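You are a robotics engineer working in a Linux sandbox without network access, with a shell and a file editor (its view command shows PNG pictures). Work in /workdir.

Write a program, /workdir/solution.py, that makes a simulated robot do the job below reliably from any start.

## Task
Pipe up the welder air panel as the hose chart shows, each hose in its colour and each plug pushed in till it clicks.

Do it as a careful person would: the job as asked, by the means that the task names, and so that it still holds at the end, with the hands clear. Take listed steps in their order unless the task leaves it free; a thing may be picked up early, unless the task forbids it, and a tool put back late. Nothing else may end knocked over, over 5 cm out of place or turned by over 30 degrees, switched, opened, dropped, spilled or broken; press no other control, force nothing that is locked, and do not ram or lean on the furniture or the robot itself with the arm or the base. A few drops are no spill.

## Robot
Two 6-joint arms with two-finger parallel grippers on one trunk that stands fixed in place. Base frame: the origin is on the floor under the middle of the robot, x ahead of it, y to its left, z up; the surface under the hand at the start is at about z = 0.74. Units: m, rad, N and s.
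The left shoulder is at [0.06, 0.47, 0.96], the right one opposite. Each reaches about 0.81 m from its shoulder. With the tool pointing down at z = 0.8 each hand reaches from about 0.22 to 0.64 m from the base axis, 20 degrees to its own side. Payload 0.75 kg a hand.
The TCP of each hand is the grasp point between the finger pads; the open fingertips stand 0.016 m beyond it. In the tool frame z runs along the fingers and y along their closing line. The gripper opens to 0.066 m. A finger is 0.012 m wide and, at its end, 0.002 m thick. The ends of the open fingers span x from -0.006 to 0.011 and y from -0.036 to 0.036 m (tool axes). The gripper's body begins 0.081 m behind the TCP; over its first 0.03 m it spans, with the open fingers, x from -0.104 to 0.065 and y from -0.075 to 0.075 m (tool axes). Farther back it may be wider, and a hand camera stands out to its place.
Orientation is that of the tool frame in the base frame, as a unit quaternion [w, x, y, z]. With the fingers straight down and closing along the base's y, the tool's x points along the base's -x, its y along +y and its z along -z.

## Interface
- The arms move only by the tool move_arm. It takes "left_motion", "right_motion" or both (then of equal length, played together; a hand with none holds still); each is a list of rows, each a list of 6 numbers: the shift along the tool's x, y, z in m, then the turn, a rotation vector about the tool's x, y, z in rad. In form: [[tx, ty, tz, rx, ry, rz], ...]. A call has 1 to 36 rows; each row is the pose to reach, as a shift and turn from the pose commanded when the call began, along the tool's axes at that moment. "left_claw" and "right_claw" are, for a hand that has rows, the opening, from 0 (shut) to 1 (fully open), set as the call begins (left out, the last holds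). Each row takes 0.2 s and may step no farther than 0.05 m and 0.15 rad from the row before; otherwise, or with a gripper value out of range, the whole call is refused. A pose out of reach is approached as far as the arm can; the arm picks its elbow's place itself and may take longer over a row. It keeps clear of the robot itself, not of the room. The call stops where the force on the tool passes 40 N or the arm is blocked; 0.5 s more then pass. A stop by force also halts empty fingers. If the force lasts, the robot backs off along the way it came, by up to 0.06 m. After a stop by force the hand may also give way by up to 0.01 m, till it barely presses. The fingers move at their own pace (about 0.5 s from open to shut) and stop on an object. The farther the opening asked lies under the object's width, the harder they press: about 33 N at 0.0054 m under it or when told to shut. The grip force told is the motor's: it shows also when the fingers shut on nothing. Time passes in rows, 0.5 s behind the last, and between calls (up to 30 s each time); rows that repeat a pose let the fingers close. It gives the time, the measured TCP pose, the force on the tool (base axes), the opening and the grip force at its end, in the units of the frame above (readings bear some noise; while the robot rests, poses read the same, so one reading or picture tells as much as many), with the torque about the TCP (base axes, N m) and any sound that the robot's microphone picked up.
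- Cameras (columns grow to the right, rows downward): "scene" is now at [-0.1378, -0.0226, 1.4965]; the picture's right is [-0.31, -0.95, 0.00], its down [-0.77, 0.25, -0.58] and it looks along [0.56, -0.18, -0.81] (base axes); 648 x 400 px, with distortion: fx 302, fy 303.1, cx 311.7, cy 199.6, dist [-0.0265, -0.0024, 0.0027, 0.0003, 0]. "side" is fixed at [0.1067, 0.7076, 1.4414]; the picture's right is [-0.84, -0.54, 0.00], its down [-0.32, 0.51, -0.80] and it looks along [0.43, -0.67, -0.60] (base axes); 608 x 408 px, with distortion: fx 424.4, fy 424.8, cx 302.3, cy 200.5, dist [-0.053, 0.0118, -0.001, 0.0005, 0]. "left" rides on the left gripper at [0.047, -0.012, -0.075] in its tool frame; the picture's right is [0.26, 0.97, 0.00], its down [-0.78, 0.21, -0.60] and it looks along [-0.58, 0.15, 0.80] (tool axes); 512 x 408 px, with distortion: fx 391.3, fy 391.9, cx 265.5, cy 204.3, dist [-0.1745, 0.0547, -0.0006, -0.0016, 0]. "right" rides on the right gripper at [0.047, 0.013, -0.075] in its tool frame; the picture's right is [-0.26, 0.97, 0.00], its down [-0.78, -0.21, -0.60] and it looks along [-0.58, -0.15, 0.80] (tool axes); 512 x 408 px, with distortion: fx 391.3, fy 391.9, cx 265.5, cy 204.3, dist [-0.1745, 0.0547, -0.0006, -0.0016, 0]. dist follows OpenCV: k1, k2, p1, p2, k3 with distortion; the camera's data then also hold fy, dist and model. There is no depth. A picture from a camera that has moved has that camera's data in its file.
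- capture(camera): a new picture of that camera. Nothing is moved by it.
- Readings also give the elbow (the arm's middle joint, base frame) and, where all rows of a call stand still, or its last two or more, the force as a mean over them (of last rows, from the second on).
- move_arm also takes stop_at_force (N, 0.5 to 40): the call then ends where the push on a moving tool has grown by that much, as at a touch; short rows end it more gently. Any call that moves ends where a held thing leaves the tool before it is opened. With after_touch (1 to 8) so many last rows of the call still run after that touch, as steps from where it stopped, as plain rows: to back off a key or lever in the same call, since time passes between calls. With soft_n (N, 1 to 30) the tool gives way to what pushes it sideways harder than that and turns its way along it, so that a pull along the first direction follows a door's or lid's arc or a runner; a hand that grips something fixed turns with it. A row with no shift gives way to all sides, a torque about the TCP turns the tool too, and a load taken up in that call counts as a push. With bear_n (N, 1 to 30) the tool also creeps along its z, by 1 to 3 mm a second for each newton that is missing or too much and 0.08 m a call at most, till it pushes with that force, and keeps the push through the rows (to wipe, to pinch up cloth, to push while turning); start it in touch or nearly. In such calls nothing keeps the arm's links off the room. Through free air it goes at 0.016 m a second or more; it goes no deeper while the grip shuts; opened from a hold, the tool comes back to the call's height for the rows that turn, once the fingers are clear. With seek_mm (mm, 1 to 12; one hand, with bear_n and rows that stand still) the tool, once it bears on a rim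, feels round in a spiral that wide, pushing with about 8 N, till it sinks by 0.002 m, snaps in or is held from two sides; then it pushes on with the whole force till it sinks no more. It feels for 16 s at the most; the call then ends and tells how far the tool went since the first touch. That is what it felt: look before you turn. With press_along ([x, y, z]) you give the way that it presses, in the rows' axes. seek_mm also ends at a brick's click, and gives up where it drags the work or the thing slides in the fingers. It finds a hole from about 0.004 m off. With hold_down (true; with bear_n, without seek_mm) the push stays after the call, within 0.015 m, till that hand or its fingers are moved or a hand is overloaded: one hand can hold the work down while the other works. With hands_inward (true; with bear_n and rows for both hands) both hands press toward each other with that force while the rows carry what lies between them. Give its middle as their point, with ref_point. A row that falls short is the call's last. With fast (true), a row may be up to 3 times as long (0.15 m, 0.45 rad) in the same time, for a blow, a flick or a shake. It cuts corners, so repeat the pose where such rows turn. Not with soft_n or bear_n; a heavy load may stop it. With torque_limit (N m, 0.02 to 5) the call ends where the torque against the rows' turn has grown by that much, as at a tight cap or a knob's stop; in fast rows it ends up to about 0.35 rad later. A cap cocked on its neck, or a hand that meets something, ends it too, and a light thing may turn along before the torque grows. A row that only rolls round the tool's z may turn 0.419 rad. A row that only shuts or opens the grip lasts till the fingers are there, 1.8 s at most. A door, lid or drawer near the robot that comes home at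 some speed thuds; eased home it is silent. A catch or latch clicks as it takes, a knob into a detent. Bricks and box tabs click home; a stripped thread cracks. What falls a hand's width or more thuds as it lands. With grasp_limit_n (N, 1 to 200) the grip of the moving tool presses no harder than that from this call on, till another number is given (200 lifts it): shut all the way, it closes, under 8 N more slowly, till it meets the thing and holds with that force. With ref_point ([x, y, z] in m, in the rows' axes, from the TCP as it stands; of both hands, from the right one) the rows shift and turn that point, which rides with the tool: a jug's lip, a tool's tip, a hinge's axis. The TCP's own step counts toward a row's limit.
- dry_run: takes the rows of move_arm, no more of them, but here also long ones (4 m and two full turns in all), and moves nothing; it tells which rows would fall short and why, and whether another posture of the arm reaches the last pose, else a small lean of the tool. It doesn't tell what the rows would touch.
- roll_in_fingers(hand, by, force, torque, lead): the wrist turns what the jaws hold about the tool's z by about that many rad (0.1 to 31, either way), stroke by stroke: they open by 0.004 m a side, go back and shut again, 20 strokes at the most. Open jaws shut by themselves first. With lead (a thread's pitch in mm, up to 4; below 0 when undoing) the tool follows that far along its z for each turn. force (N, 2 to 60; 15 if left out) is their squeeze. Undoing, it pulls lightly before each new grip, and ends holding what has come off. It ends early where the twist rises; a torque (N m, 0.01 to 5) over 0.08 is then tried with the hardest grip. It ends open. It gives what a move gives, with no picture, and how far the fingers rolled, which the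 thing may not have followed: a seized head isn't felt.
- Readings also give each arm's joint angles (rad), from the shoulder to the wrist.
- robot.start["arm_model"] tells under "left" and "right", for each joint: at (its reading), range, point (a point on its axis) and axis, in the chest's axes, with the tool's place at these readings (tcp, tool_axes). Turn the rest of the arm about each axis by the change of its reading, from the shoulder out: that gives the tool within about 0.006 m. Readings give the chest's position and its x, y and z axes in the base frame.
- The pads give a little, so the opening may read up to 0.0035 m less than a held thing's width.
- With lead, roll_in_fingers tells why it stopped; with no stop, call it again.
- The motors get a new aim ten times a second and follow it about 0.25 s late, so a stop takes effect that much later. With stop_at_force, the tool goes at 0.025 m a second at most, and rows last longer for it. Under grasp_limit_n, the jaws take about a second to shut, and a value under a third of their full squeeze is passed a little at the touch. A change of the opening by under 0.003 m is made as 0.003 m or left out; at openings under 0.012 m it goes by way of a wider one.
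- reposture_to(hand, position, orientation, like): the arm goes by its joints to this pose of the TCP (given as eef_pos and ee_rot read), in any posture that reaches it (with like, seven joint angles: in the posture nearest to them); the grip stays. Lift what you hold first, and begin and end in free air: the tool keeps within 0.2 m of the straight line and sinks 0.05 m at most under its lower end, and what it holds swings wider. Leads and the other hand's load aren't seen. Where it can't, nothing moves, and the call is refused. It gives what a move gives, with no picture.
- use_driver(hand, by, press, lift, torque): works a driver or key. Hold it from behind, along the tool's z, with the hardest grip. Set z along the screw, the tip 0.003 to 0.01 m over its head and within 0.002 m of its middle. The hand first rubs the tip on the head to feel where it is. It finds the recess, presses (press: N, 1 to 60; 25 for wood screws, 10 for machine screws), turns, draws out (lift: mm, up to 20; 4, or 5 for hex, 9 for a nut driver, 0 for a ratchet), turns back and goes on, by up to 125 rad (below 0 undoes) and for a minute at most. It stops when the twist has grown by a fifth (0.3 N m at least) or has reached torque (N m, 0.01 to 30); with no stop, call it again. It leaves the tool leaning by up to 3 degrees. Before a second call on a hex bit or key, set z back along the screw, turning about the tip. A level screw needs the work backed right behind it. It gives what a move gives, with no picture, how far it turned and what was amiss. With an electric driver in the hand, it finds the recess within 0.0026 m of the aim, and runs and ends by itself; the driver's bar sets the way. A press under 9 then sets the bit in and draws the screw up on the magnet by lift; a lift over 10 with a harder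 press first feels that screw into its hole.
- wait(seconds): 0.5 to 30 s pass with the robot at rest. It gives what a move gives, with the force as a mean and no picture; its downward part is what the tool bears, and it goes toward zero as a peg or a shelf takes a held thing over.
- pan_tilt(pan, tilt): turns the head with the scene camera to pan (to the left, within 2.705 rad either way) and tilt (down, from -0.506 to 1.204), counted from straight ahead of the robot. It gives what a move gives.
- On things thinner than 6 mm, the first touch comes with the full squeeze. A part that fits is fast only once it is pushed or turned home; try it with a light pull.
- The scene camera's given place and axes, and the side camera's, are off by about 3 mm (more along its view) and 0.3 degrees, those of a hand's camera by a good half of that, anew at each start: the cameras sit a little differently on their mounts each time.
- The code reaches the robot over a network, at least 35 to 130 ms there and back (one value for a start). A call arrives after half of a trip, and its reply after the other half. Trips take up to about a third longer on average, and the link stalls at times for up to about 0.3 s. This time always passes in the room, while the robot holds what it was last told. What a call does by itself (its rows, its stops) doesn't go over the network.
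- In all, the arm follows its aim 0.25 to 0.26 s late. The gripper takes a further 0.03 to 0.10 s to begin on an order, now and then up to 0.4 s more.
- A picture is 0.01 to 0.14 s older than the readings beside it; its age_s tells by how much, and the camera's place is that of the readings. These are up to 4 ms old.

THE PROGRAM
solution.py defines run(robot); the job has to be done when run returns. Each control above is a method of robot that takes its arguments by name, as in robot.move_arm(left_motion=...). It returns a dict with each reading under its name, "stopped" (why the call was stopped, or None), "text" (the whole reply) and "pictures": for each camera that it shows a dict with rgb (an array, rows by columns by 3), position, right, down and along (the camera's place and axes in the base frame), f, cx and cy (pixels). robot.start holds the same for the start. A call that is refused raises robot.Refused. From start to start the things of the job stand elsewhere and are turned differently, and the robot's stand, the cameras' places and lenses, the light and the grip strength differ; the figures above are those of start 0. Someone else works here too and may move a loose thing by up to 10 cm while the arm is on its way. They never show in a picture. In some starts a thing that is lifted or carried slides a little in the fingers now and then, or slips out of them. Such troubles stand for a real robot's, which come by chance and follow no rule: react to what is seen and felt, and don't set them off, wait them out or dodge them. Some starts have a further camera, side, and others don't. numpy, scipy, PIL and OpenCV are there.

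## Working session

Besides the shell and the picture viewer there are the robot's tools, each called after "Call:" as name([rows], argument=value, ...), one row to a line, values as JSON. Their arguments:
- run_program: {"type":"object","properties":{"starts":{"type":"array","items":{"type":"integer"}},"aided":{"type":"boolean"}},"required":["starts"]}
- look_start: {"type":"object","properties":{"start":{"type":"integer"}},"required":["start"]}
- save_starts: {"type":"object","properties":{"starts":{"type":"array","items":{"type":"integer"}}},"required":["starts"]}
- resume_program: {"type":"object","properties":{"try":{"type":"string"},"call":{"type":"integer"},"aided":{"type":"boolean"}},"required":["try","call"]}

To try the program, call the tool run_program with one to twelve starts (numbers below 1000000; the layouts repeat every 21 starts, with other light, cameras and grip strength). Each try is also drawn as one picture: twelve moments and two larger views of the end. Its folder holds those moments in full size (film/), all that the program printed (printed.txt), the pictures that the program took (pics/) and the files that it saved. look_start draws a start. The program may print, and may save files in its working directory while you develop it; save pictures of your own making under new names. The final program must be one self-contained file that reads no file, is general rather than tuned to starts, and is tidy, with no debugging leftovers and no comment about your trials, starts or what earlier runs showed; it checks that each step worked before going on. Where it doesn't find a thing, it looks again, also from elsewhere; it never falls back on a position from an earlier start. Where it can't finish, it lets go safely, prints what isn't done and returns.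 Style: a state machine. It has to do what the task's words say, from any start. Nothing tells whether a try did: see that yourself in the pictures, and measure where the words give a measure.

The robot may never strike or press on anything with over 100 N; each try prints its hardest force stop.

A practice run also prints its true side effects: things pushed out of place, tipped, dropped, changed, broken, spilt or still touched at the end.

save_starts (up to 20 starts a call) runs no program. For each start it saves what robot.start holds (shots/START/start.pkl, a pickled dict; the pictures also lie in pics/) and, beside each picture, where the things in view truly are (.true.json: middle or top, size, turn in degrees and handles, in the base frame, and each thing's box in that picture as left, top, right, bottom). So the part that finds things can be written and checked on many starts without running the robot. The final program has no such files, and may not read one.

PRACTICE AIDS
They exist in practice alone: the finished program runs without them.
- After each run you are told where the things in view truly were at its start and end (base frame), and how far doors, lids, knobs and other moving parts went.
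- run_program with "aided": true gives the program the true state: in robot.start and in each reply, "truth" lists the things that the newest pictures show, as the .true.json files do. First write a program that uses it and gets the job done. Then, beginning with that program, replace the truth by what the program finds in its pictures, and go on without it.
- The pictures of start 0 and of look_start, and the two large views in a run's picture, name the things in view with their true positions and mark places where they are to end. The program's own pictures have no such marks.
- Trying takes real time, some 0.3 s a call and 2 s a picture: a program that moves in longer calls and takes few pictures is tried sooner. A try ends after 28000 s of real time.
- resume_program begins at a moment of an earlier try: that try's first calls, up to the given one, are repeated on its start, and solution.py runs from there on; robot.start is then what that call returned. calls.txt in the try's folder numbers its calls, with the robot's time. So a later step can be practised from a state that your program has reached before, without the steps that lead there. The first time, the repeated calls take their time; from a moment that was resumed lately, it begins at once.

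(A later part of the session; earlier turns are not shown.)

```bash
cd /workdir && cat src/d_plan.py
```

```text
# ---------------------------------------------------------------- planning a grasp

# The point of a plug's axis by which it is held, and where that lies in tool axes.
GRIP_STATION, GRIP = -7 * MM, np.array([2 * MM, 0, 12.4 * MM])
# The fingers' opening around a plug, the same in a tight spot, and around a hose in a tight spot.
GRIP_OPENING, TIGHT_OPENING, HOSE_OPENING = 27 * MM, 21 * MM, 17 * MM
# What the opening reads when the fingers press on a sleeve.
GRIP_GAP = 14.5 * MM
# The height of a plug's axis as it is carried over the others.
CARRY_Z = TABLE_Z + 85 * MM
RIGID = 2.0


def hold(axis, tilt, roll=0.0):
    """The tool's axes over a thing that points along axis, the fingers leaning forward by tilt."""
    return upright(axis) @ turn([roll, 0, 0]) @ turn([0, -tilt, 0]) @ np.diag([-1.0, 1, -1])


def backed(tool, distance):
    return shifted(tool, -distance * tool[:3, 2])


def grip_pose(plug, tilt, roll=0.0, skew=0.0):
    axes = turn(UP * skew) @ hold(plug.axis, tilt, roll)
    return pose(axes, plug.at(GRIP_STATION) - axes @ GRIP)


def port_pose(panel, port, held, depth, roll):
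    """The tool's pose that has the held plug on the port's axis, its tip this deep inside."""
    axes = panel.frame[:3, :3] @ turn([roll, 0, 0]) @ held.axes().T
    return pose(axes, panel.ports[port] + depth * panel.inward - axes @ held.at(TIP))


def park_pose(arm):
    return pose(hold(AHEAD, 0), (0.30, 0.47 * arm.side, 0.97))


def raised(arm, tool, height, branch):
    """The tool's pose at this height, its wrist drawn toward the shoulder as far as the arm's reach demands."""
    high = shifted(tool, (height - tool[2, 3]) * UP)
    away = unit((high[:3, 3] - arm.chain.shoulder) * [1, 1, 0])
    options = [pose(turn(lean * np.cross(away, UP)) @ high[:3, :3], high[:3, 3] - 0.25 * lean * away)
               for lean in np.arange(0, 0.55, 0.06)]
    costs = [strain(arm, [option], branch) + 2 * index for index, option in enumerate(options)]
    return options[np.argmin(costs)] if min(costs) < np.inf else tool


def view_pose(arm, point, distance, yaw=0.0):
    """An easy pose from which the hand's camera sees a point from this distance, after what it costs."""
    sight = place(arm.mount, distance * unit(np.array([0, -0.16, 1])))
    options = []
    for tilt, roll in itertools.product((-0.2, 0, 0.2), np.linspace(-0.45, 0.45, 7)):
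        axes = hold(heading(yaw), tilt, roll)
        tool = pose(axes, point - axes @ sight)
        options.append((strain(arm, [tool], 1) + (tilt / 0.2) ** 2 + (roll / 0.3) ** 2, tool))
    return min(options, key=lambda option: option[0])


def strain(arm, tools, branch):
    """How awkward the worst of these poses is for the arm."""
    worst = 0.0
    for tool in tools:
        joints = arm.solve(tool, branch)
        if joints is None:
            return np.inf
        excess = [(0.5 - abs(joints[4])) / 0.12, (1.15 - joints[2]) / 0.22, (abs(joints[3]) - 1.7) / 0.4,
                  (abs(joints[5]) - 2.4) / 0.3, (joints[1] - 1.05) / 0.08, (joints[2] - 2.6) / 0.15,
                  (tool[2, 3] < 0.87) * (0.25 - backed(tool, 0.1)[0, 3]) / 0.01, (0.24 - tool[0, 3]) / 0.01]
        worst = max(worst, np.sum(np.maximum(excess, 0) ** 2))
    return worst


def balls(points, radius, weight):
    """Obstacles as rows of (x, y, z, radius, how bad a touch is)."""
    return np.column_stack([points, np.tile([radius, weight], (len(points), 1))])


def panel_balls(panel):
    profile = [(0, -0.03), (0, -0.015), (0, 0), (0, 0.015), (0, 0.03), (0, 0.048), (0.008, 0.065), (0.008, 0.083),
               (0.008, 0.1), (0.03, 0.1), (0.06, 0.1), (0.13, 0.15), (0.13, 0.2), (0.13, 0.25)]
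    points = [(x, y, z) for x, z in profile for y in np.arange(-0.385, 0.386, 0.007)]
    return balls(place(panel.frame, points), 0.0, RIGID)


def plug_balls(plug, seated):
    body = balls([plug.at(along * MM) for along in (-15, -8, 0, 8)], PLUG_RADIUS, RIGID if seated else 0.8)
    lengths = np.arange(-24, -85, -6) * MM
    strand = plug.seam + lengths[:, None] * plug.axis
    strand[:, 2] = np.maximum(strand[:, 2] - 5 * (lengths - BOOT_END) ** 2, TABLE_Z + 3 * MM)
    return np.vstack([body, balls(strand, 3.5 * MM, 0.25)])


def hovering_balls(strand):
    """The traced hose of a seated plug, which gives way the more, the farther it is from the boot."""
    rows = balls(strand[:, :3], HOSE_RADIUS, 0)
    rows[:, 4] = np.interp(np.arange(1, len(rows) + 1) * HOSE_STEP, (0.025, 0.05, 0.08), (1.9, 1, 0.3))
    return rows


def crowding(tool, opening, obstacles):
    """How badly the gripper meets the obstacles, or catches them, when it closes on a plug from this opening."""
    x, y, z = ((obstacles[:, :3] - tool[:3, 3]) @ tool[:3, :3]).T
    y, rise = np.abs(y) - opening / 2, np.clip((17 * MM - z) / (67 * MM), 0, 1.5)
    edgewise = np.max([-3 * MM - 19 * MM * rise - x, x - 7 * MM - 13 * MM * rise, z - 17 * MM], axis=0)
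    fingers = np.maximum(edgewise, y - 1.5 * MM - 28.5 * MM * rise)
    body = np.max([-0.104 - x, x - 0.065, y + opening / 2 - 0.075, z + 0.081], axis=0)
    clearance = np.minimum(fingers, body) - obstacles[:, 3]
    if np.any((clearance < 0.5 * MM) & (obstacles[:, 4] >= RIGID)):
        return np.inf
    caught = np.maximum(edgewise, y) < 2 * MM + np.minimum(obstacles[:, 3], HOSE_RADIUS)
    touches = obstacles[:, 4] * (np.clip(4 * MM - clearance, 0, 9 * MM) / (2.5 * MM)) ** 2
    return np.max(touches, initial=0) + min(caught @ np.where(obstacles[:, 3] > 0, 12, 4), 28)


def plan_insertion(arm, branch, held, panel, port, obstacles):
    """The best roll about the port's axis with which to push the held plug in, after its cost."""
    options = []
    for roll in np.linspace(-0.48, 0.48, 9):
        ready, home = (port_pose(panel, port, held, depth, roll) for depth in (-0.03, SEATED_DEPTH))
        cost = strain(arm, [ready, home, backed(home, 0.04)], branch) + (roll / 0.25) ** 2
        options.append((cost + crowding(home, TIGHT_OPENING, obstacles) if cost < np.inf else cost, roll))
    return min(options)


class Grasp(typing.NamedTuple):
    """A way to take a plug; skew turns the fingers from its heading, and they turn it along as they close.

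    With a leash, the fingers take the hose that far behind the sleeve, as if a plug lay there.
    """

    cost: float
    arm: Arm
    branch: int
    tilt: float
    roll: float
    skew: float
    opening: float
    target: Plug
    leash: float = 0.0

    @property
    def on_bench(self):
        return bool(self.target.at(GRIP_STATION)[2] < REST_Z + (14 if self.leash else 6) * MM)

    def pose(self):
        """The tool's pose; on the bench, the fingertips go down to just over it."""
        tool = grip_pose(self.target, self.tilt, self.roll, self.skew)
        if not self.on_bench:
            return shifted(tool, -11 * MM * UP) if self.leash else tool
        tips = [place(tool, (FINGER + [0, self.opening / 2, 0]) * [1, side, 1])[:, 2].min() for side in (-1, 1)]
        return shifted(tool, (TABLE_Z + 1.2 * MM - min(tips)) * UP)

    def way_in(self):
        """The poses by which the fingers come close, and those through which they then feel for the bench.

        In a tight spot they come down behind the sleeve and slide forward, so that they cannot land on a plug.
        """
        tool, touching = self.pose(), (4, 1.5, -0.5) + (-2.5, -4) * self.on_bench
        if self.on_bench and not self.leash and self.opening < GRIP_OPENING:
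            coming = [shifted(tool, MM * (up * UP - back * self.target.axis)) for back, up in ((44, 21), (22, 10), (6, 6))]
        else:
            coming, touching = [backed(tool, 0.025), backed(tool, 0.015)], (8,) + touching
        return coming, [backed(tool, back * MM) for back in touching]

    def costed(self, obstacles):
        """The same, with the cost of the arm's posture and of what is in the way."""
        tool = self.pose()
        cost = self.cost + crowding(tool, self.opening, obstacles)
        if cost < np.inf:
            cost += strain(self.arm, [tool, backed(tool, 0.04), shifted(tool, 0.07 * UP)], self.branch)
        return self._replace(cost=cost)


def plan_grasps(arms, plug, panel, port, obstacles):
    """The ways to take the plug, each costed together with pushing it into its port."""
    lying = plug.seam[2] < TABLE_Z + 3 * PLUG_RADIUS
    rolls = np.linspace(-1, 1, 5) * (0.12 if lying else 0.48)
    skews = (0,) if panel.depth(plug, port) > 0 else (0, -0.2, 0.2, -0.4, 0.4, -0.6, 0.6)
    nearby = obstacles[np.linalg.norm(obstacles[:, :2] - plug.seam[:2], axis=1) < 0.2]
    grasps = []
    for arm, branch, tilt in itertools.product(arms, (1, -1), np.arange(0.25, 0.86, 0.1)):
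        held = plug.moved(np.linalg.inv(grip_pose(plug, tilt)))
        cost = min(plan_insertion(arm, branch, held, panel, port, obstacles)[0], 16)
        cost += ((tilt - 0.58) / 0.17) ** 2 + (branch < 0)
        for roll, skew, opening in itertools.product(rolls, skews, (GRIP_OPENING, TIGHT_OPENING)):
            extra = (roll / rolls[-1]) ** 2 + (skew / 0.17) ** 2 + 1.5 * (opening < GRIP_OPENING)
            grasps.append(Grasp(cost + extra, arm, branch, tilt, roll, skew, opening + 0.025 * abs(skew), plug).costed(nearby))
    return grasps


def plan_leashes(arms, plug, strand, length, obstacles):
    """The ways to take the traced hose behind a plug, where it shows well and best about this far from the boot."""
    nearby = obstacles[np.linalg.norm(obstacles[:, :2] - plug.seam[:2], axis=1) < 0.32]
    grasps = []
    for index in range(3, len(strand)):
        along, axis = index * HOSE_STEP, heading(strand[index - 1, 3])
        target = Plug(plug.colour, strand[index - 1, :3] + (PLUG_RADIUS - HOSE_RADIUS) * UP - GRIP_STATION * axis, axis)
        doubt = np.interp(strand[index - 2:index + 1, 4].mean(), (0.2, 0.45), (20, 0))
        doubt += np.interp(strand[:index, 4].mean(), (0.2, 0.45), (10, 0)) + ((along - length) / 0.04) ** 2
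        for arm, tilt, skew, opening in itertools.product(arms, (0, 0.25, 0.5), (0, -0.4, 0.4), (GRIP_OPENING, HOSE_OPENING)):
            cost = doubt + (tilt / 0.3) ** 2 + (skew / 0.3) ** 2 + 1.5 * (opening < GRIP_OPENING)
            leash = along + GRIP_STATION - BOOT_END
            grasps.append(Grasp(cost, arm, 1, tilt, 0.0, skew, opening + 0.012 * abs(skew), target, leash).costed(nearby))
    return grasps


def centred(view, target):
    """A leash's target, moved sideways onto the hose as a close picture shows it."""
    axes, shifts = upright(target.axis), np.arange(-6, 7) * MM
    points = target.at(GRIP_STATION) - (PLUG_RADIUS - HOSE_RADIUS) * UP + shifts[:, None] * axes[:, 1]
    yaws = np.full(len(shifts), np.arctan2(axes[1, 0], axes[0, 0]))
    shown = np.mean([ridge([view], target.colour, points + along * MM * axes[:, 0], yaws) for along in (-4, 0, 4)], axis=0)
    shown = ndimage.gaussian_filter1d(shown, 1.2, mode="nearest") - (shifts / 0.015) ** 2
    return target.moved(pose(position=shifts[shown.argmax()] * axes[:, 1]))


def taut(plug, leash, anchor):
    """Whether a hose that is held this far behind a plug is too short to reach its other plug, the anchor."""
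    span = np.linalg.norm(plug.at(GRIP_STATION - leash - 0.02) - anchor.at(BOOT_END - 0.025))
    return span + 0.065 > HOSE_LENGTH + BOOT_END + GRIP_STATION - leash


def holding(held, plug, lift=0.0):
    """The tool's pose that has the held plug this far over the place of another."""
    axes = upright(plug.axis) @ held.axes().T
    return pose(axes, plug.seam + lift * UP - axes @ held.seam)


def relay_path(arm, held, panel, goal, landing):
    """The poses that lift a hose clear of the bench, and lay it down with its plugs at goal and landing.

    The other plug hangs below and comes down first; the hand then draws back and aside.
    """
    plug, (back, lane, _) = held.moved(arm.tool), panel.local(goal.seam)
    side = np.sign((landing.seam - goal.seam) @ panel.left)
    spots = [Plug(plug.colour, plug.seam - (panel.local(plug.seam)[0] + 0.1) * panel.inward, plug.axis)]
    spots += [lying(panel, plug.colour, back + ahead, lane + side * aside)
              for ahead, aside in ((0.07, 0.08), (0.08, 0.08), (0.06, 0.05), (0.03, 0.005), (0, 0))]
    tools = [holding(held, spot, lift) for spot, lift in zip(spots, (RELAY_LIFT, RELAY_LIFT, 0.175, 0.125, 0.065, 5 * MM))]
    return [shifted(arm.tool, 0.04 * UP)] + [raised(arm, tool, tool[2, 3], 1) for tool in tools[:3]] + tools[3:]


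# ---------------------------------------------------------------- planning the order

# The lanes in which a hose may be laid out of the way, how far from the panel its plugs then lie,
# how far behind the boot it is held for that, and how high it is lifted.
LANES, LANE_DISTANCE, RELAY_LEASH, RELAY_LIFT = np.arange(-0.5, 0.51, 0.04), 0.14, 0.08, 0.27


class End:
    """One end of a hose: the port that it is meant for, and what is known of its plug.

    It is fresh while nothing was moved since it was seen, and tried once it has been put into its port.
    Snags are the setbacks since its hose was last laid anew, and attempts the points at which it was grasped.
    """

    def __init__(self, colour, port, panel):
        self.colour, self.port, self.partner = colour, port, None
        self.plug = lying(panel, colour, -0.12, Panel.SIDEWAYS[port])
        self.seated = self.fresh = self.tried = False
        self.setbacks = self.snags = self.relays = self.pushes = self.looks = 0
        self.lost, self.attempts = True, []

    def __str__(self):
        return f"{self.colour} plug for port {self.port + 1}"

    def see(self, plug):
        self.plug, self.lost, self.fresh = plug, False, True

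    def set_back(self):
        self.setbacks, self.snags = self.setbacks + 1, self.snags + 1

    def repeats(self, grasp):
        """How often it was grasped at about this point before."""
        point = grasp.target.at(GRIP_STATION)
        return sum(max(1 - np.linalg.norm(point - attempt) / 0.04, 0) for attempt in self.attempts)

    @property
    def expected(self):
        """Where to look for its plug: a lost one lies near the hose's other plug."""
        return self.partner.plug if self.lost and not self.partner.lost else self.plug

    @property
    def waiting(self):
        return not self.seated and self.setbacks <= PATIENCE


class Step(typing.NamedTuple):
    """How to begin a loose hose: this end's plug goes into a port or, without one, to a goal on the bench.

    The hose's other plug is expected to come to lie at landing.
    """

    end: End
    port: typing.Optional[int]
    goal: Plug
    landing: Plug
    arm: typing.Optional[Arm] = None


def lying(panel, colour, ahead, sideways, yaw=0.0):
    """A plug on the bench, placed in the panel's frame."""
    return Plug(colour, np.append(place(panel.frame, (ahead, sideways, 0))[:2], REST_Z), turn(UP * yaw) @ panel.inward)


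def trailing(panel, colour, port, spread, least=0.0):
    """How a hose's loose plug lies when it is this far to the left of the port that holds the other one."""
    distance = np.interp(abs(spread), (0.075, 0.135, 0.18), (0.028, 0.075, 0.15))
    yaw = np.sign(spread) * np.interp(abs(spread), (0.045, 0.1, 0.135, 0.18), (0, 0.52, 0.78, 1.2))
    return lying(panel, colour, -max(distance, least), Panel.SIDEWAYS[port] + spread, yaw)


def course(first, second):
    """Points of the bench over which the hose with these two plugs runs."""
    share = np.linspace(0, 1, 48)[:, None]
    weights = np.hstack([(1 - share) ** 3, 3 * (1 - share) ** 2 * share, 3 * (1 - share) * share ** 2, share ** 3])
    curves = [weights @ [first.seam, first.at(-leg), second.at(-leg), second.seam] for leg in np.arange(0.05, 0.3, 0.02)]
    curve = min(curves, key=lambda points: abs(np.linalg.norm(np.diff(points, axis=0), axis=1).sum() - HOSE_LENGTH))
    return np.vstack([first.at(TIP), first.at(BARREL_END), curve, second.at(BARREL_END), second.at(TIP)])


def gaps(points, courses):
    """How near each course comes to these points, as seen from above."""
    return cdist(points[:, :2], np.vstack(courses)[:, :2]).min(0).reshape(len(courses), -1).min(1)


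def closeness(points, courses, reach):
    """For each course, from 0 to 1, how near it comes to these points."""
    return np.clip(1 - gaps(points, courses) / reach, 0, 1) ** 2


def body(plug):
    return np.linspace(plug.at(SLEEVE_END), plug.at(TIP), 6)


def postures(arms, plug, rolls=(0.08,)):
    """The strain of holding the plug, for each of the arms' usual ways to do so, with the best of these rolls."""
    return np.array([min(strain(arm, [grip_pose(plug, tilt, -arm.side * roll)], branch) + (roll / 0.3) ** 2 for roll in rolls)
                     + (branch < 0) for arm in arms for tilt in (0.4, 0.6, 0.8) for branch in (1, -1)])


def port_postures(arms, panel, port):
    return postures(arms, panel.seated(None, port), (-0.3, 0, 0.24, 0.48))


def leash_strain(arm, plug, lifts):
    """The strain of holding the hose behind a plug at these heights."""
    tools = [grip_pose(plug.moved(pose(position=(BOOT_END - length) * plug.axis)), tilt)
             for length in (0.045, RELAY_LEASH) for tilt in (0, 0.35)]
    return min(strain(arm, [shifted(tool, lift * UP) for lift in lifts], 1) for tool in tools)


def stretch(first, second):
    """How awkward it is to bring a plug from one place to another, from the postures at both."""
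    return min(np.maximum(first, second).min(), 25)


class Planner:
    """Plans the order of the loose hoses, and which of them are first laid into another lane.

    A piped hose hovers over the bench, so no plug may come to be taken from under or close beside one.
    Each hose has a lie: its present one, or a lane. A choice names the lie of every loose hose.
    """

    def __init__(self, ends, panel, arms):
        self.panel, self.arms = panel, arms
        hoses = [(end, end.partner) for end in ends if end.port < end.partner.port]
        self.hoses = [hose for hose in hoses if all(end.waiting for end in hose)]
        self.lies = [[end.plug for end in hose] for hose in self.hoses]
        self.lies += [[lying(panel, None, -LANE_DISTANCE, lane + side * 0.012) for side in (1, -1)] for lane in LANES]
        begun = [hose for hose in hoses if hose not in self.hoses]
        piped = [[panel.seated(end.colour, end.port) for end in hose] for hose in self.hoses]
        piped += [[end.plug for end in hose] for hose in begun]
        self.taken = np.array([[-1, -1]] * len(self.lies) + [[end.port for end in hose] for hose in self.hoses + begun])
        self.courses = [course(*plugs) for plugs in self.lies + piped]
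        self.hovers = np.arange(len(self.courses)) >= len(self.lies)
        self.fixed = np.arange(len(self.lies) + len(self.hoses), len(self.courses))
        self.overlaps = np.array([closeness(points, self.courses, 0.04) for points in self.courses])
        self.in_port = [port_postures(arms, panel, port) for port in range(len(panel.ports))]
        self.in_lie = [[postures(arms, plug) for plug in lie] for lie in self.lies]
        self.on_leash = [[{arm: leash_strain(arm, plug, (0, 0.04 if plug.colour else 0.15)) for arm in arms} for plug in lie]
                         for lie in self.lies]
        for name in ("trailing", "at_foot", "routes", "relay", "order"):
            setattr(self, name, functools.cache(getattr(self, name)))

    def trailing(self, port, spread):
        plug = trailing(self.panel, None, port, spread)
        return plug, postures(self.arms, plug), closeness(body(plug), self.courses, 0.085)

    def at_foot(self, port, side):
        """For each course, the share of the panel's foot to this side of a port at which it bars the fingers."""
        plugs = [lying(self.panel, None, -0.045, Panel.SIDEWAYS[port] + side * spread) for spread in (0.03, 0.06, 0.09, 0.12)]
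        return np.mean([np.interp(gaps(body(plug), self.courses), (0.028, 0.048), (1, 0)) for plug in plugs], axis=0)

    def side(self, lie, first):
        """To which side of this one of its plugs the other one lies: 1 for left, -1 for right."""
        plug, other = self.lies[lie][first], self.lies[lie][1 - first]
        return 1 if (other.seam - plug.seam) @ upright(plug.axis)[:, 1] > 0 else -1

    def routes(self, index, lie):
        """The ways to begin a hose from a lie: steps, their own costs, and what each other course adds to them.

        The other plug slides forward in its lane, or rolls on to the panel's foot. If its port is on the
        far side of the first, the legs will cross, so the ports in between should be piped by then.
        """
        steps, costs, tables, panel = [], [], [], self.panel
        ports = sorted(end.port for end in self.hoses[index])
        inside = np.any((self.taken > ports[0]) & (self.taken < ports[1]), axis=1)
        for (first, end), (port, other_port) in itertools.product(enumerate(self.hoses[index]), (ports, ports[::-1])):
            plug, other, side = self.lies[lie][first], self.lies[lie][1 - first], self.side(lie, first)
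            apart, crossed = side * (other.seam - panel.ports[port]) @ panel.left, side * (other_port - port) > 0
            landing, on_landing, beside = self.trailing(port, side * np.interp(apart, (0, 0.2), (0.04, 0.13)).round(2))
            steps.append(Step(end, port, panel.seated(end.colour, port), Plug(end.colour, landing.seam, landing.axis)))
            cramped = np.clip(2 - np.linalg.norm(plug.seam - other.seam) / 0.017, 0, 1)
            costs.append(stretch(self.in_lie[lie][first], self.in_port[port])
                         + stretch(on_landing, self.in_port[other_port])
                         + np.interp(apart, (-0.05, 0.025, 0.06, 0.12, 0.25, 0.5), (16, 7, 3, 0, 0, 10))
                         + crossed * (1.5 + 8 * inside.sum()) + cramped + (lie == index) * (3 * end.snags + 2 * end.lost))
            sweep = np.linspace(other.seam, landing.seam, 12)
            tables.append(closeness(body(plug), self.courses, 0.055) * np.where(self.hovers, 18, 5)
                          + beside * np.where(self.hovers, 14, 3)
                          + self.at_foot(port, side) * np.where(self.hovers, 9, 0.5)
                          + closeness(sweep, self.courses, 0.03) * np.where(self.hovers, 4, 2)
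                          + self.overlaps[lie] * np.where(self.hovers, 2, 1) - 8 * crossed * inside)
        return steps, np.array(costs), np.array(tables)

    def relay(self, index, lie):
        """The best way to lay a hose into a lane, after its cost."""
        options = []
        for (first, end), arm in itertools.product(enumerate(self.hoses[index]), self.arms):
            second = int(self.side(index, first) > 0)
            goal, landing = (Plug(end.colour, self.lies[lie][k].seam, self.panel.inward) for k in (second, 1 - second))
            cost = 3 + 4 * end.relays + 0.5 * end.snags + np.linalg.norm(goal.seam - end.plug.seam) / 0.3
            cost += self.on_leash[index][first][arm] + self.on_leash[lie][second][arm]
            options.append((cost, Step(end, None, goal, landing, arm)))
        return min(options, key=lambda option: option[0])

    def order(self, choice):
        """The cost of a choice with the best order of piping, and the step that this order begins with."""
        count = len(choice)
        each, subsets = np.arange(count), np.arange(2 ** count)
        done, costs = subsets >> each[:, None] & 1, []
        for index, lie in enumerate(choice):
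            _, own, table = self.routes(index, lie)
            others = (each != index)[:, None]
            cost = table[:, choice] @ (others * (1 - done)) + table[:, len(self.lies) + each] @ (others * done)
            costs.append(np.where(done[index], np.inf, cost + (own + table[:, self.fixed].sum(1))[:, None]))
        costs, rest = np.array(costs), np.zeros(len(subsets))
        for _ in each:
            totals = costs + 0.99 * rest[subsets | 1 << each[:, None]][:, None]
            rest = np.append(totals.min((0, 1))[:-1], 0)
        index, first = np.unravel_index(totals[..., 0].argmin(), totals.shape[:2])

        moved = each != choice
        final, present = (self.overlaps[np.ix_(choice, lies)] * (1 - np.eye(count)) for lies in (choice, each))
        clashes = final[moved].sum() + np.minimum(present, present.T)[moved].sum()
        relays = sum(self.relay(index, choice[index])[0] for index in each[moved])
        return rest[0] + relays + 5 * clashes, self.routes(index, choice[index])[0][first]

    def next_step(self):
        """Searches the choices, with one relay more each round, and gives the first step of the best."""
        count = len(self.hoses)
        best = tuple(range(count))
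        beam = [best]
        for _ in range(min(count, 5)):
            wider = {choice[:index] + (lie,) + choice[index + 1:] for choice in beam for index in range(count)
                     for lie in range(count, len(self.lies)) if self.relay(index, lie)[0] < 30}
            beam = sorted(sorted(wider), key=lambda choice: self.order(choice)[0])[:10]
            best = min([best] + beam, key=lambda choice: self.order(choice)[0])
        moved = [index for index in range(count) if best[index] != index]
        if not moved:
            return self.order(best)[1]
        index = min(moved, key=lambda index: np.delete(self.overlaps[best[index], :count], index).sum())
        return self.relay(index, best[index])[1]


def plan_rest(arm, leash, end, panel, arms, others, obstacles, chance):
    """A free place on the bench for the held plug of a hose whose other plug is in its port.

    The farther it is swung aside, the less it tends to roll back to the panel's foot.
    """
    home, anchor = port_postures(arms, panel, end.port), panel.seated(end.colour, end.partner.port)
    courses = [course(other.plug, other.partner.plug) for other in others]
    weights = [16 if other.seated or other.partner.seated else 5 for other in others]
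    options = []
    for spread, least in itertools.product(np.arange(-0.18, 0.19, 0.01), (0.07, 0.1, 0.13)):
        plug = trailing(panel, end.colour, end.partner.port, spread, least)
        tool = holding(arm.held, plug, 2 * MM)
        cost = strain(arm, [tool, shifted(tool, 0.07 * UP)], arm.branch) + min(crowding(tool, 0.035, obstacles), 60)
        cost += stretch(postures(arms, plug), home) + closeness(body(plug), courses, 0.07) @ weights
        cost += np.interp(abs(spread), (0, 0.05, 0.11, 0.16), (14, 6, 3, 0)) + abs((tool - arm.tool)[1, 3]) / 0.06
        options.append((cost + 100 * taut(plug, leash, anchor) + min(end.setbacks, 3) * chance.random(), plug))
    return min(options, key=lambda option: option[0])[1]
```

```bash
cd /workdir && cat src/a_base.py src/b_plug.py
```

```text
"""Pipes up the welder air panel as its hose chart shows.

The head camera finds the panel and reads the chart. The hand cameras find the plugs, and the
blue rings of the ports serve to calibrate each arm's joint readings while it works.
"""
import contextlib
import enum
import functools
import itertools
import typing

import cv2
import numpy as np
from scipy import ndimage
from scipy.linalg import block_diag
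from scipy.optimize import linear_sum_assignment
from scipy.spatial.distance import cdist
from scipy.spatial.transform import Rotation

MM = 0.001
AHEAD, LEFT, UP = np.eye(3)
HANDS = ("left", "right")
COLOURS = ("red", "blue", "yellow", "green", "black")

# The bench and the panel's make: ports per block from left to right, and their spacing.
TABLE_Z = 0.74
BLOCKS = (2, 3, 1, 4, 1, 3, 2)
PORT_PITCH, BLOCK_PITCH, PORT_HEIGHT = 42 * MM, 54 * MM, 50 * MM
RING_RADIUS, RING_INSIDE = 10.5 * MM, 6.05 * MM
PANEL_TOP = 0.14

# A plug, along its axis from the seam between the coloured sleeve and the steel barrel.
PLUG_RADIUS = 8 * MM
BOOT_END, SLEEVE_END, BARREL_END, TIP = -26 * MM, -18 * MM, 12 * MM, 28 * MM
REST_Z, SEATED_DEPTH = TABLE_Z + PLUG_RADIUS, TIP - BARREL_END

# A hose's length from seam to seam, its radius, and the step in which it is traced.
HOSE_LENGTH, HOSE_RADIUS, HOSE_STEP = 0.4, 3 * MM, 6 * MM

# The hull of one finger in tool axes, with y counted outward from its pad.
FINGER = MM * np.array([[7, 0, 17], [7, 1.5, 17], [-3, 0, 16.5], [-22, 5, -50], [-22, 30, -50],
                        [20, 30, -50], [15, 3, -50]])
FULL_OPENING = 66 * MM

# How many setbacks it takes until a plug is given up.
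PATIENCE = 12


class Trouble(Exception):
    """A step did not work out."""


# ---------------------------------------------------------------- geometry

def unit(v):
    return v / np.maximum(np.linalg.norm(v, axis=-1, keepdims=True), 1e-12)


def turn(vector):
    return cv2.Rodrigues(np.array(vector, float))[0]


def turn_vector(matrix):
    return Rotation.from_matrix(matrix).as_rotvec()


def pose(rotation=np.eye(3), position=(0, 0, 0)):
    result = np.eye(4)
    result[:3, :3], result[:3, 3] = rotation, position
    return result


def place(frame, points):
    return np.asarray(points, float) @ frame[:3, :3].T + frame[:3, 3]


def shifted(frame, shift):
    return pose(frame[:3, :3], frame[:3, 3] + shift)


def between(first, second, share):
    spin = turn_vector(first[:3, :3].T @ second[:3, :3])
    return pose(first[:3, :3] @ turn(spin * share), first[:3, 3] + share * (second - first)[:3, 3])


def heading(yaw, pitch=0.0):
    yaw, pitch = np.broadcast_arrays(yaw, pitch)
    return np.stack([np.cos(yaw) * np.cos(pitch), np.sin(yaw) * np.cos(pitch), np.sin(pitch)], -1)


def upright(axis):
    """The axes (forward, left, up) of a thing that points along axis."""
    left = unit(np.cross(UP, axis))
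    return np.column_stack([axis, left, np.cross(axis, left)])


def sample(image, pixels):
    """Bilinear samples of an image at pixels of any shape (..., 2)."""
    flat = pixels.reshape(-1, 2).astype(np.float32)
    count = len(flat)
    grid = np.resize(flat, (count // 512 + 1, 512, 2))
    values = cv2.remap(image, grid, None, cv2.INTER_LINEAR, borderMode=cv2.BORDER_REPLICATE)
    return values.reshape((-1,) + image.shape[2:])[:count].reshape(pixels.shape[:-1] + image.shape[2:])


class Plug:
    """Where a plug is: its seam and the way that it points."""

    def __init__(self, colour, seam, axis, score=0.0):
        self.colour, self.seam, self.axis, self.score = colour, np.array(seam), unit(np.array(axis)), score

    def at(self, along):
        return self.seam + along * self.axis

    def axes(self):
        """Its axes (forward, left, up), with left as near to y as can be."""
        up = unit(np.cross(self.axis, [0, 1, 0]))
        return np.column_stack([self.axis, np.cross(up, self.axis), up])

    def moved(self, frame):
        return Plug(self.colour, place(frame, self.seam), frame[:3, :3] @ self.axis, self.score)

    def hulls(self):
        """Corners of three convex bodies that make it up: the nipple, the body and the boot."""
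        angles = np.arange(8) * np.pi / 4
        circle = np.column_stack([np.cos(angles), np.sin(angles)]) @ upright(self.axis)[:, 1:].T
        parts = ((BARREL_END, TIP, 3.5 * MM), (SLEEVE_END, BARREL_END, 8.5 * MM), (-45 * MM, SLEEVE_END, 5 * MM))
        return [np.vstack([self.at(first) + radius * circle, self.at(last) + radius * circle])
                for first, last, radius in parts]


class Panel:
    """The row of ports; its frame has x into the ports, y to the left and z up."""

    STEPS = [step for size in BLOCKS for step in [BLOCK_PITCH] + [PORT_PITCH] * (size - 1)]
    SIDEWAYS = np.cumsum(STEPS).mean() - np.cumsum(STEPS)

    def __init__(self, x, y, yaw, z):
        self.frame = pose(turn(UP * yaw), (x, y, z))
        self.inward, self.left = self.frame[:3, 0], self.frame[:3, 1]
        self.middle = self.frame[:3, 3]
        self.ports = self.middle + self.SIDEWAYS[:, None] * self.left

    def local(self, points):
        return (points - self.middle) @ self.frame[:3, :3]

    def depth(self, plug, port):
        """How deep the plug's tip is in this port; below 0 if it is anywhere else."""
        depth, *beside = self.local(plug.at(TIP)) - self.local(self.ports[port])
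        return depth if np.hypot(*beside) < 5 * MM else -np.inf

    def seated(self, colour, port):
        """The plug as it sits when it is home in this port."""
        return Plug(colour, self.ports[port] - BARREL_END * self.inward, self.inward)


# ---------------------------------------------------------------- pictures

class View:
    """A picture, its camera, and per colour a map of how much each pixel has it."""

    def __init__(self, picture):
        self.rgb = np.asarray(picture["rgb"], np.float32) / 255
        self.smooth = cv2.GaussianBlur(self.rgb, (0, 0), 0.6)
        axes = np.column_stack([picture["right"], picture["down"], picture["along"]])
        self.frame = pose(Rotation.from_matrix(axes).as_matrix(), picture["position"])
        self.focal = np.array([picture["f"], picture.get("fy", picture["f"])], float)
        self.centre = np.array([picture["cx"], picture["cy"]], float)
        self.lens = np.array(picture.get("dist", np.zeros(5)), float)
        self.size = np.array(self.rgb.shape[1::-1])
        self.open = np.ones(self.rgb.shape[:2], np.float32)
        self.open[[0, 1, -2, -1]] = self.open[:, [0, 1, -2, -1]] = 0
        self.maps = {}

    @property
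    def eye(self):
        return self.frame[:3, 3]

    def distort(self, x, y):
        k1, k2, p1, p2, k3 = self.lens
        r2 = np.minimum(x * x + y * y, 2.0)
        scale = 1 + r2 * (k1 + r2 * (k2 + r2 * k3))
        return (x * scale + 2 * p1 * x * y + p2 * (r2 + 2 * x * x),
                y * scale + p1 * (r2 + 2 * y * y) + 2 * p2 * x * y)

    def project(self, points, frame=None):
        frame = self.frame if frame is None else frame
        seen = (points - frame[:3, 3]) @ frame[:3, :3]
        depth = np.maximum(seen[..., 2], 1e-3)
        x, y = np.clip(seen[..., 0] / depth, -3, 3), np.clip(seen[..., 1] / depth, -3, 3)
        return np.stack(self.distort(x, y), -1) * self.focal + self.centre

    def rays(self, pixels):
        wanted = (np.asarray(pixels, float) - self.centre) / self.focal
        ideal = wanted.copy()
        for _ in range(8):
            ideal += wanted - np.stack(self.distort(ideal[..., 0], ideal[..., 1]), -1)
        return unit(np.concatenate([ideal, np.ones_like(ideal[..., :1])], -1)) @ self.frame[:3, :3].T

    def on_plane(self, pixels, point, normal):
        rays = self.rays(pixels)
        return self.eye + rays * (((point - self.eye) @ normal) / (rays @ normal))[..., None]

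    def visible(self, pixels):
        return sample(self.open, pixels) > 0.99

    def hide(self, points, margin):
        """Blanks out the convex body with these corners, grown by margin pixels."""
        pairs = np.array(list(itertools.combinations(points, 2)))
        edges = pairs[:, :1] + np.linspace(0, 1, 9)[:, None] * (pairs[:, 1:] - pairs[:, :1])
        hull = cv2.convexHull(self.project(edges.reshape(-1, 3)).astype(np.int32))
        cv2.fillConvexPoly(self.open, hull, 0)
        cv2.polylines(self.open, [hull], True, 0, 2 * margin + 1)

    def colour(self, name):
        """From 0 to 1, how surely each pixel has this hose colour."""
        if name not in self.maps:
            self.maps[name] = np.clip(self.blackness() if name == "black" else self.tint(name), 0, 1).astype(np.float32)
        return self.maps[name]

    def tint(self, name):
        red, green, blue = np.moveaxis(self.smooth, -1, 0)
        lead, low, high = {"red": (red - np.maximum(green, blue), 0.22, 0.52),
                           "blue": (blue - np.maximum(red, green), 0.12, 0.38),
                           "green": (green - np.maximum(red, blue), 0.08, 0.32),
                           "yellow": (np.minimum(red, green) - blue, 0.22, 0.43)}[name]
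        return (lead / (self.smooth.max(-1) + 0.03) - low) / (high - low)

    def blackness(self):
        """Dark and grey, unlike a shadow, which has the bench's hue; thin highlights are smoothed over."""
        level = self.smooth.mean(-1)
        hue = self.smooth / (level[..., None] + 0.03)
        hue -= hue.mean(-1, keepdims=True)
        grey = np.median(hue[level < np.percentile(level, 12)], axis=0)
        tinge = np.linalg.norm(cv2.GaussianBlur(hue, (0, 0), 1.0) - grey, axis=-1)
        width = 1 + 2 * int(1.5 * MM * self.focal[0] / max(self.eye[2] - TABLE_Z, 0.1))
        level = cv2.morphologyEx(level, cv2.MORPH_OPEN, cv2.getStructuringElement(cv2.MORPH_ELLIPSE, (width, width)))
        return (1 - level / np.percentile(level, 88) - 2 * np.maximum(tinge - 0.03, 0)) / 0.9


# ---------------------------------------------------------------- the plugs

def probe_table():
    """Points on and beside a plug as (along, lean, spread, sideways, part).

    A point lies at along + lean * c + spread * |c| on the axis, c being the cotangent of the
    angle between the axis and the line of sight.
    """
    rows = []
    for side in (-6, -3, 0, 3, 6):
        height = np.sqrt(64 - side ** 2)
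        rows += [(-17.5 * (1 - f), height * f, -height * (1 - f), side, 0) for f in (0.1, 0.37, 0.63, 0.9)]
        rows += [(along, height, 0, side, 1) for along in (2, 5.5, 9)]
    for sign in (-1, 1):
        rows += [(along, 0, 0, 10 * sign, 2) for along in (-16, -11, -6, -1)]
        rows += [(along, 0, -3, 7.3 * sign, 3) for along in (-20.5, -24)]
        rows += [(along, 0, -3, 1.2 * sign, 4) for along in (-22, -26, -30)]
    rows = np.array(rows)
    return rows[:, :4].T * MM, rows[:, 4] == np.arange(5)[:, None]


PROBES, PROBE_PARTS = probe_table()

# A plug's radius along its axis, its rims as (along, radius, way out, kind, degrees between points),
# and the stations at which its flanks are sought.
PROFILE = MM * np.array([[-34, -26.1, -26, -18.1, -18, -17, 11.5, 12, 12.1, 20, 22, 25, 27, 28],
                         [3, 3, 3.6, 5, 7, 8, 8, 7.6, 2.8, 2.8, 3.2, 3.1, 2.2, 0]])
RIMS = ((0, 8, 1, "seam", 9), (-17.4, 7.7, -1, "coloured", 10), (11.8, 7.8, 1, "steel", 12),
        (-18, 5.05, 1, "crease", 18), (-26, 3.5, 1, "crease", 24))
FLANKS = np.array([-30, -27.5, -24.5, -22, -19.5, -15, -12.5, -10, -7.5, -5, -2.5, 2, 4.5, 7, 9.5, 15, 22.5])


def plug_score(view, colour, seams, axes):
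    """For each pose, how well the picture shows a plug there: 1 is a perfect match."""
    sight = unit(seams - view.eye)
    cosine = np.clip((sight * axes).sum(-1, keepdims=True), -0.95, 0.95)
    cot = cosine / np.sqrt(1 - cosine ** 2)
    along = PROBES[0] + PROBES[1] * cot + PROBES[2] * np.abs(cot)
    sideways = unit(np.cross(sight, axes))
    pixels = view.project(seams[:, None] + along[..., None] * axes[:, None] + PROBES[3][:, None] * sideways[:, None])
    seen = view.visible(pixels).astype(np.float32)
    values = sample(view.colour(colour), pixels)
    if colour == "black":
        sleeve = np.maximum(np.median(values[:, PROBE_PARTS[0]], axis=1, keepdims=True), 0.68)
        values = np.clip((values - sleeve + 0.22) / 0.18, 0, 1)
    unseen = np.array([0.4, 0.6, 0.2, 0.2, 0.7], np.float32)
    share = ((values * seen) @ PROBE_PARTS.T + ((1 - seen) @ PROBE_PARTS.T) * unseen) / PROBE_PARTS.sum(1)
    return share @ [1.0, -0.6, -0.6, -0.25, 0.3] - 0.3


def climb(view, colour, build, values, spans, rounds=4):
    """Searches the parameters of build(values) -> (seams, axes) for the best plug_score."""
    draws = np.random.default_rng(0).uniform(-1, 1, (rounds, 300, len(values)))
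    draws[:, 0] = 0
    for k in range(rounds):
        trials = values + draws[k] * spans * 0.55 ** k
        scores = plug_score(view, colour, *build(trials))
        values = trials[scores.argmax()]
    seams, axes = build(values[None])
    return Plug(colour, seams[0], axes[0], scores.max())


def pierces(starts, ways, sign):
    """Whether rays in a plug's own axes meet its body, ahead of their starts (sign 1) or behind (-1)."""
    steps = sign * np.arange(1, 50) * MM
    points = starts[:, None] + steps[:, None] * ways[:, None]
    radii = np.interp(points[..., 0], *PROFILE, left=0, right=0)
    return (np.hypot(points[..., 1], points[..., 2]) < radii - 0.15 * MM).any(1)


def outline(plug, eye):
    """The edges of a plug that the eye sees.

    Gives points in the plug's own axes, the way across the edge at each, and whether its colour ends there.
    """
    eye = (eye - plug.seam) @ upright(plug.axis)
    forward, near = np.array([1.0, 0, 0]), unit(eye * [0, 1, 1])
    sideways = np.cross(forward, near)
    rows = []
    for along, radius, way, kind, step in RIMS:
        angles = np.radians(np.arange(-180, 180, step))[:, None]
        radial = np.cos(angles) * near + np.sin(angles) * sideways
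        points = MM * (along * forward + radius * radial)
        across = unit(np.cross(np.cross(forward, radial), points - eye))
        across *= way * np.sign(across[:, :1])
        rows += [(point, out, kind) for point, out in zip(points, across) if abs(out[0]) > 0.15]
    for along in FLANKS * MM:
        radius = np.interp(along, *PROFILE)
        cosine = min(radius / np.hypot(*eye[1:]), 1)
        for sign in (-1, 1):
            out = cosine * near + sign * np.sqrt(1 - cosine ** 2) * sideways
            rows.append((along * forward + radius * out, out, "coloured" if along < 0 else "steel"))
    ball = (TIP - 3 * MM) * forward
    ahead = unit(np.cross(sideways, ball - eye))
    for angle in np.radians(np.arange(-75, 76, 15)):
        out = np.cos(angle) * ahead * np.sign(ahead[0]) + np.sin(angle) * sideways
        rows.append((ball + 3 * MM * out, out, "steel"))
    points, across, kinds = (np.array(column) for column in zip(*rows))
    beside = points + 0.5 * MM * across * np.isin(kinds, ("coloured", "steel"))[:, None]
    sight = unit(points - eye)
    free = ~pierces(beside, sight, 1) | np.isin(kinds, ("seam", "crease"))
    kept = free & ~pierces(beside, sight, -1)
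    return points[kept], across[kept], np.isin(kinds[kept], ("coloured", "seam"))


def fit_plug(view, plug, axes, middle, slack, reaches=(2.5, 1.8, 1.2, 0.8)):
    """Fits a plug's outline to the picture's edges; its score tells the share of them that is found.

    The plug is expected at middle, pointing along the first of axes; slack tells how far off it may
    be along the three axes and in its turn about the second and third.
    """
    def build(values):
        return Plug(plug.colour, middle + axes @ values[:3], axes @ heading(values[4], values[3]))

    local = axes.T @ plug.axis
    values = np.append(axes.T @ (plug.seam - middle), [np.arcsin(local[2]), np.arctan2(local[1], local[0])])
    pixel = np.linalg.norm(plug.seam - view.eye) / view.focal[0]
    for reach in reaches:
        now = build(values)
        body, across, coloured = outline(now, view.eye)
        frame = pose(upright(now.axis), now.seam)
        starts = view.project(place(frame, body))
        normals = unit(view.project(place(frame, body + MM * across)) - starts)
        span = reach * MM / pixel + 1
        steps = np.arange(-span - 2, span + 2.01, 0.5)
        pixels = starts[:, None] + steps[:, None] * normals[:, None]
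        rgb = ndimage.gaussian_filter1d(sample(view.smooth, pixels), 1.4, axis=1, order=1)
        strength = np.linalg.norm(rgb, axis=2)
        share = sample(view.colour(plug.colour), pixels)
        drop = np.clip(np.roll(share, 4, 1) - np.roll(share, -4, 1), 0, 0.5) * 2
        strength[coloured] *= (0.1 + drop)[coloured]
        best = (strength * np.exp(-0.5 * (steps / span) ** 2))[:, 4:-4].argmax(1) + 4
        rows = np.arange(len(body))
        peak = strength[rows[:, None], best[:, None] + np.arange(-2, 3)] ** 2
        offsets = steps[best] + 0.5 * (peak @ np.arange(-2, 3)) / (peak.sum(1) + 1e-12)
        seen = view.visible(starts) & view.visible(starts + 3 * normals)
        weights = seen * np.minimum(strength[rows, best] / np.where(coloured, 0.02, 0.012), 1)

        def misses(trial):
            moved = build(trial)
            spin = turn(np.cross(now.axis, moved.axis)) @ frame[:3, :3]
            return ((view.project(moved.seam + body @ spin.T) - starts) * normals).sum(1) - offsets

        slopes, first = jacobian(misses, values), values
        for _ in range(6):
            miss = slopes @ (values - first) - offsets
            trust = weights / (1 + (miss / (0.5 + 0.2 * reach * MM / pixel)) ** 2) ** 2
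            pull = 1 / np.array(slack) ** 2 / (1 + (values / slack / 2) ** 2)
            values = values - np.linalg.solve((slopes.T * trust) @ slopes + np.diag(pull),
                                              slopes.T @ (trust * miss) + pull * values)
    plug = build(values)
    plug.score = np.sum(np.sqrt(weights) / (1 + (miss / (0.8 + 0.15 * MM / pixel)) ** 4)) / max(seen.sum(), 30)
    return plug


def fit_held(view, expected):
    """The plug between the fingers, in tool axes; expected is about where it should be."""
    guess, axes = expected.moved(view.tool), view.tool[:3, :3] @ expected.axes()
    starts = [guess]
    for pitch in np.radians(np.arange(-27, 28, 9)):
        def build(trials):
            return guess.seam + trials @ axes.T, np.tile(axes @ heading(0, pitch), (len(trials), 1))

        starts.append(climb(view, expected.colour, build, np.zeros(3), [10 * MM, 3 * MM, 6 * MM]))
    for _ in range(3):
        fits = [fit_plug(view, start, axes, guess.seam, [5 * MM, 1.5 * MM, 3 * MM, 0.15, 0.02]) for start in starts]
        best = max(fits, key=lambda plug: plug.score - 0.15 * np.linalg.norm(plug.axis - guess.axis))
        if best.score > 0.76:
            break
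        sight = unit(best.seam - view.eye)
        starts = [best] + [Plug(best.colour, best.seam + depth * MM * sight, turn(pitch * axes[:, 1]) @ best.axis)
                           for depth in (-8, -3, 3, 8) for pitch in (-0.1, 0, 0.1)]
    return best.moved(np.linalg.inv(view.tool))


def sleeve_spots(view, colour, panel):
    """Points over the bench that are well inside a patch of this colour, as the middle of a sleeve is."""
    inside = cv2.morphologyEx((view.colour(colour) > 0.5).astype(np.uint8), cv2.MORPH_CLOSE, np.ones((3, 3), np.uint8))
    depth = cv2.distanceTransform(inside, cv2.DIST_L2, 5) * view.open
    grid = np.mgrid[-0.42:-0.005:4 * MM, -0.76:0.76:4 * MM, -PORT_HEIGHT:0].reshape(3, -1).T
    spots = place(panel.frame, grid + PLUG_RADIUS * UP)
    distances = np.linalg.norm(spots - view.eye, axis=1)
    thickness = sample(depth, view.project(spots)) * distances / view.focal[0]
    return spots[(thickness > 3.5 * MM) & (distances < 0.6)]


def fit_lying(view, plug):
    """Fits a plug that is expected to lie on the bench about here; its score is for edges and colours together."""
    middle = np.append(plug.seam[:2], REST_Z)
    plug = fit_plug(view, plug, upright(unit(plug.axis * [1, 1, 0])), middle, [0.02, 0.02, 1.5 * MM, 0.06, 0.3])
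    plug.score = 0.65 * plug.score + 0.35 * plug_score(view, plug.colour, plug.seam[None], plug.axis[None])[0]
    return plug


def refit(view, plug):
    """The best fit close to a guess."""
    shifts = MM * np.array([(0, 0, 0), (-4, 0, 0), (4, 0, 0), (0, -3, 0), (0, 3, 0), (-3, 0, 4), (3, 0, 4)])
    fits = [fit_lying(view, plug.moved(pose(position=shift))) for shift in shifts @ upright(plug.axis).T]
    return max(fits, key=lambda fit: fit.score)


def guess_plugs(view, colour, panel):
    """Rough poses of plugs on the bench, from the patches of their colour."""
    spots, yaws = sleeve_spots(view, colour, panel), np.radians(np.arange(0, 360, 15))
    if len(spots) == 0:
        return
    scores = np.array([plug_score(view, colour, spots - SLEEVE_END / 2 * axis, axis[None]) for axis in heading(yaws)])
    for _ in range(14):
        way, best = np.unravel_index(scores.argmax(), scores.shape)
        if scores[way, best] < 0.15:
            return
        ground, ray = spots[best], unit(spots[best] - view.eye)
        scores[np.ix_(np.cos(yaws - yaws[way]) > 0, np.linalg.norm(spots - ground, axis=1) < 13 * MM)] = 0

        def build(trials):
            axes = heading(trials[:, 3], trials[:, 4])
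            middles = ground + np.outer(trials[:, 2] / ray[2], ray) + trials[:, :2] @ np.eye(3)[:2]
            return middles - SLEEVE_END / 2 * axes, axes

        for spans in ([4 * MM, 4 * MM, 0, 0.25, 0], [4 * MM, 4 * MM, 9 * MM, 0.25, 0.2]):
            yield climb(view, colour, build, np.array([0, 0, 0, yaws[way], 0]), spans)


def distinct(plugs, likeness):
    """The plugs, best first, without those that lie in the place of a better one and point at least this much alike."""
    kept = []
    for plug in sorted(plugs, key=lambda plug: -plug.score):
        if all(np.linalg.norm(plug.at(-9 * MM) - other.at(-9 * MM)) > 13 * MM or plug.axis @ other.axis < likeness
               for other in kept):
            kept.append(plug)
    return kept


def find_plugs(view, colour, panel, hints=()):
    """The loose plugs of this colour that the picture shows, the surest first; hints are where some were before.

    A plug counts for more, the better a hose is seen to run from its boot.
    """
    plugs = [fit_lying(view, guess) for guess in guess_plugs(view, colour, panel) if guess.score > 0.25]
    plugs += [refit(view, hint) for hint in hints if view.visible(view.project(hint.seam))]
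    plugs = distinct([plug for plug in plugs if plug.score > 0.42], 0.5)
    plugs = [refit(view, plug) if plug.score < 0.72 else plug for plug in plugs]
    for plug in plugs:
        strand = trace_hose([view], plug, 0.048)
        plug.score += np.clip(np.mean((strand[:, 4] - 0.45) * view.visible(view.project(strand[:, :3]))) / 2, -0.1, 0.08)
    return [plug for plug in distinct(plugs, -1) if plug.score > (0.6 if colour == "black" else 0.55)
            and panel.local(np.array([plug.at(TIP), plug.at(-0.04)]))[:, 0].max() < 14 * MM]


def find_in_port(view, colour, panel, port):
    """The plug of this colour that sticks in a port, however deep, or None."""
    home, axes = panel.seated(colour, port), panel.frame[:3, :3]
    if not view.visible(view.project(home.seam)):
        return None

    def build(trials):
        return home.seam + trials @ axes.T, np.tile(home.axis, (len(trials), 1))

    guess = climb(view, colour, build, np.array([-4 * MM, 0, 0]), [9 * MM, 4 * MM, 2 * MM])
    plug = max((fit_plug(view, start, axes, home.seam, [0.01, 3 * MM, 1.5 * MM, 0.03, 0.03]) for start in (guess, home)),
               key=lambda fit: fit.score)
    depth, sideways, rise = (plug.seam - home.seam) @ axes
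    plausible = -SEATED_DEPTH < depth < 4 * MM and np.hypot(sideways, rise) < 3.5 * MM
    tinted = colour == "black" or plug_score(view, colour, plug.seam[None], plug.axis[None])[0] > 0.25
    return plug if plausible and tinted and plug.score > 0.5 else None


def ridge(views, colour, points, yaws):
    """How well the pictures show a hose that runs through each of these points with its heading."""
    offsets = np.array([0, 1.5, -1.5, 6.5, -6.5])[:, None, None] * MM * heading(yaws + np.pi / 2)
    total, count = 0.0015, 0.01
    for view in views:
        pixels = view.project(points + offsets)
        shades, seen = sample(view.colour(colour), pixels), view.visible(pixels[0])
        total, count = total + seen * (shades[:3].mean(0) - 0.4 * shades[3:].sum(0)), count + seen
    return total / count


def trace_hose(views, plug, length):
    """Follows the hose this far from a plug's boot, over the bench or sagging from a port.

    Gives a row for each step: the point, the heading toward the plug, and how well the hose shows there.
    """
    start, floor = plug.at(BOOT_END), TABLE_Z + HOSE_RADIUS
    rise = start[2] - floor
    reach, climbs = 0.2 if rise > 0.027 else 0.04, (0, -2, 2) if len(views) > 1 else (0,)
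    bends, climbs = np.array(list(itertools.product((0, -0.06, 0.06, -0.14, 0.14, -0.24, 0.24, -0.36, 0.36), climbs))).T
    sags = np.diff(rise * np.maximum(1 - (np.arange(length / HOSE_STEP + 0.5) * HOSE_STEP / reach) ** 2, 0))
    paths, scores = np.array([[[*start, np.arctan2(plug.axis[1], plug.axis[0]), 1]]]), np.zeros(1)
    for sag, stiffness in zip(sags, np.interp(np.arange(len(sags)) * HOSE_STEP, (0.1, 0.14), (9, 2))):
        yaws = (paths[:, -1, 3, None] + bends).ravel()
        points = np.repeat(paths[:, -1, :3], len(bends), axis=0) - HOSE_STEP * heading(yaws)
        points[:, 2] = np.maximum(points[:, 2] + sag + np.tile(climbs * MM, len(paths)), floor)
        shown = ridge(views, plug.colour, points, yaws)
        trials = (scores[:, None] - stiffness * bends ** 2 - 0.04 * climbs ** 2).ravel() + shown
        order = np.argsort(-trials)
        cells = np.round(np.column_stack([points[order] / [2 * MM, 2 * MM, 4 * MM], yaws[order] / 0.1]))
        kept = order[np.sort(np.unique(cells, axis=0, return_index=True)[1])[:300]]
        rows = np.column_stack([points, yaws, shown])[kept]
        paths, scores = np.concatenate([paths[kept // len(bends)], rows[:, None]], axis=1), trials[kept]
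    return paths[0, 1:]


def find_strands(views, panel, centre, colours):
    """Spots low over the bench around centre at which all pictures that show them have a hose of one of these colours."""
    grid = np.mgrid[-0.14:0.06:4 * MM, -0.1:0.1:4 * MM, HOSE_RADIUS:0.018:5 * MM].reshape(3, -1).T
    spots = grid + np.append(centre[:2], TABLE_Z)
    shown, agreed = np.zeros(len(spots), bool), {colour: np.ones(len(spots), bool) for colour in colours}
    for view in views:
        pixels = view.project(spots)
        behind = view.eye + (spots - view.eye) * (view.eye[2] - TABLE_Z) / np.maximum(view.eye[2] - spots[:, 2:], MM)
        seen = view.visible(pixels) & (panel.local(behind)[:, 0] < -8 * MM)
        shown |= seen
        tinted = np.max([view.colour(colour) for colour in COLOURS if colour != "black"], axis=0)
        shadows = ndimage.maximum_filter(tinted, int(14 * MM * view.focal[0] / np.linalg.norm(view.eye - centre)))
        for colour in colours:
            shade = view.colour(colour) - (0.06 + shadows if colour == "black" else 0)
            agreed[colour] &= ~seen | (sample(ndimage.maximum_filter(shade, 3), pixels) > 0.6)
    return spots[shown & (sum(agreed.values()) > 0)]
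```

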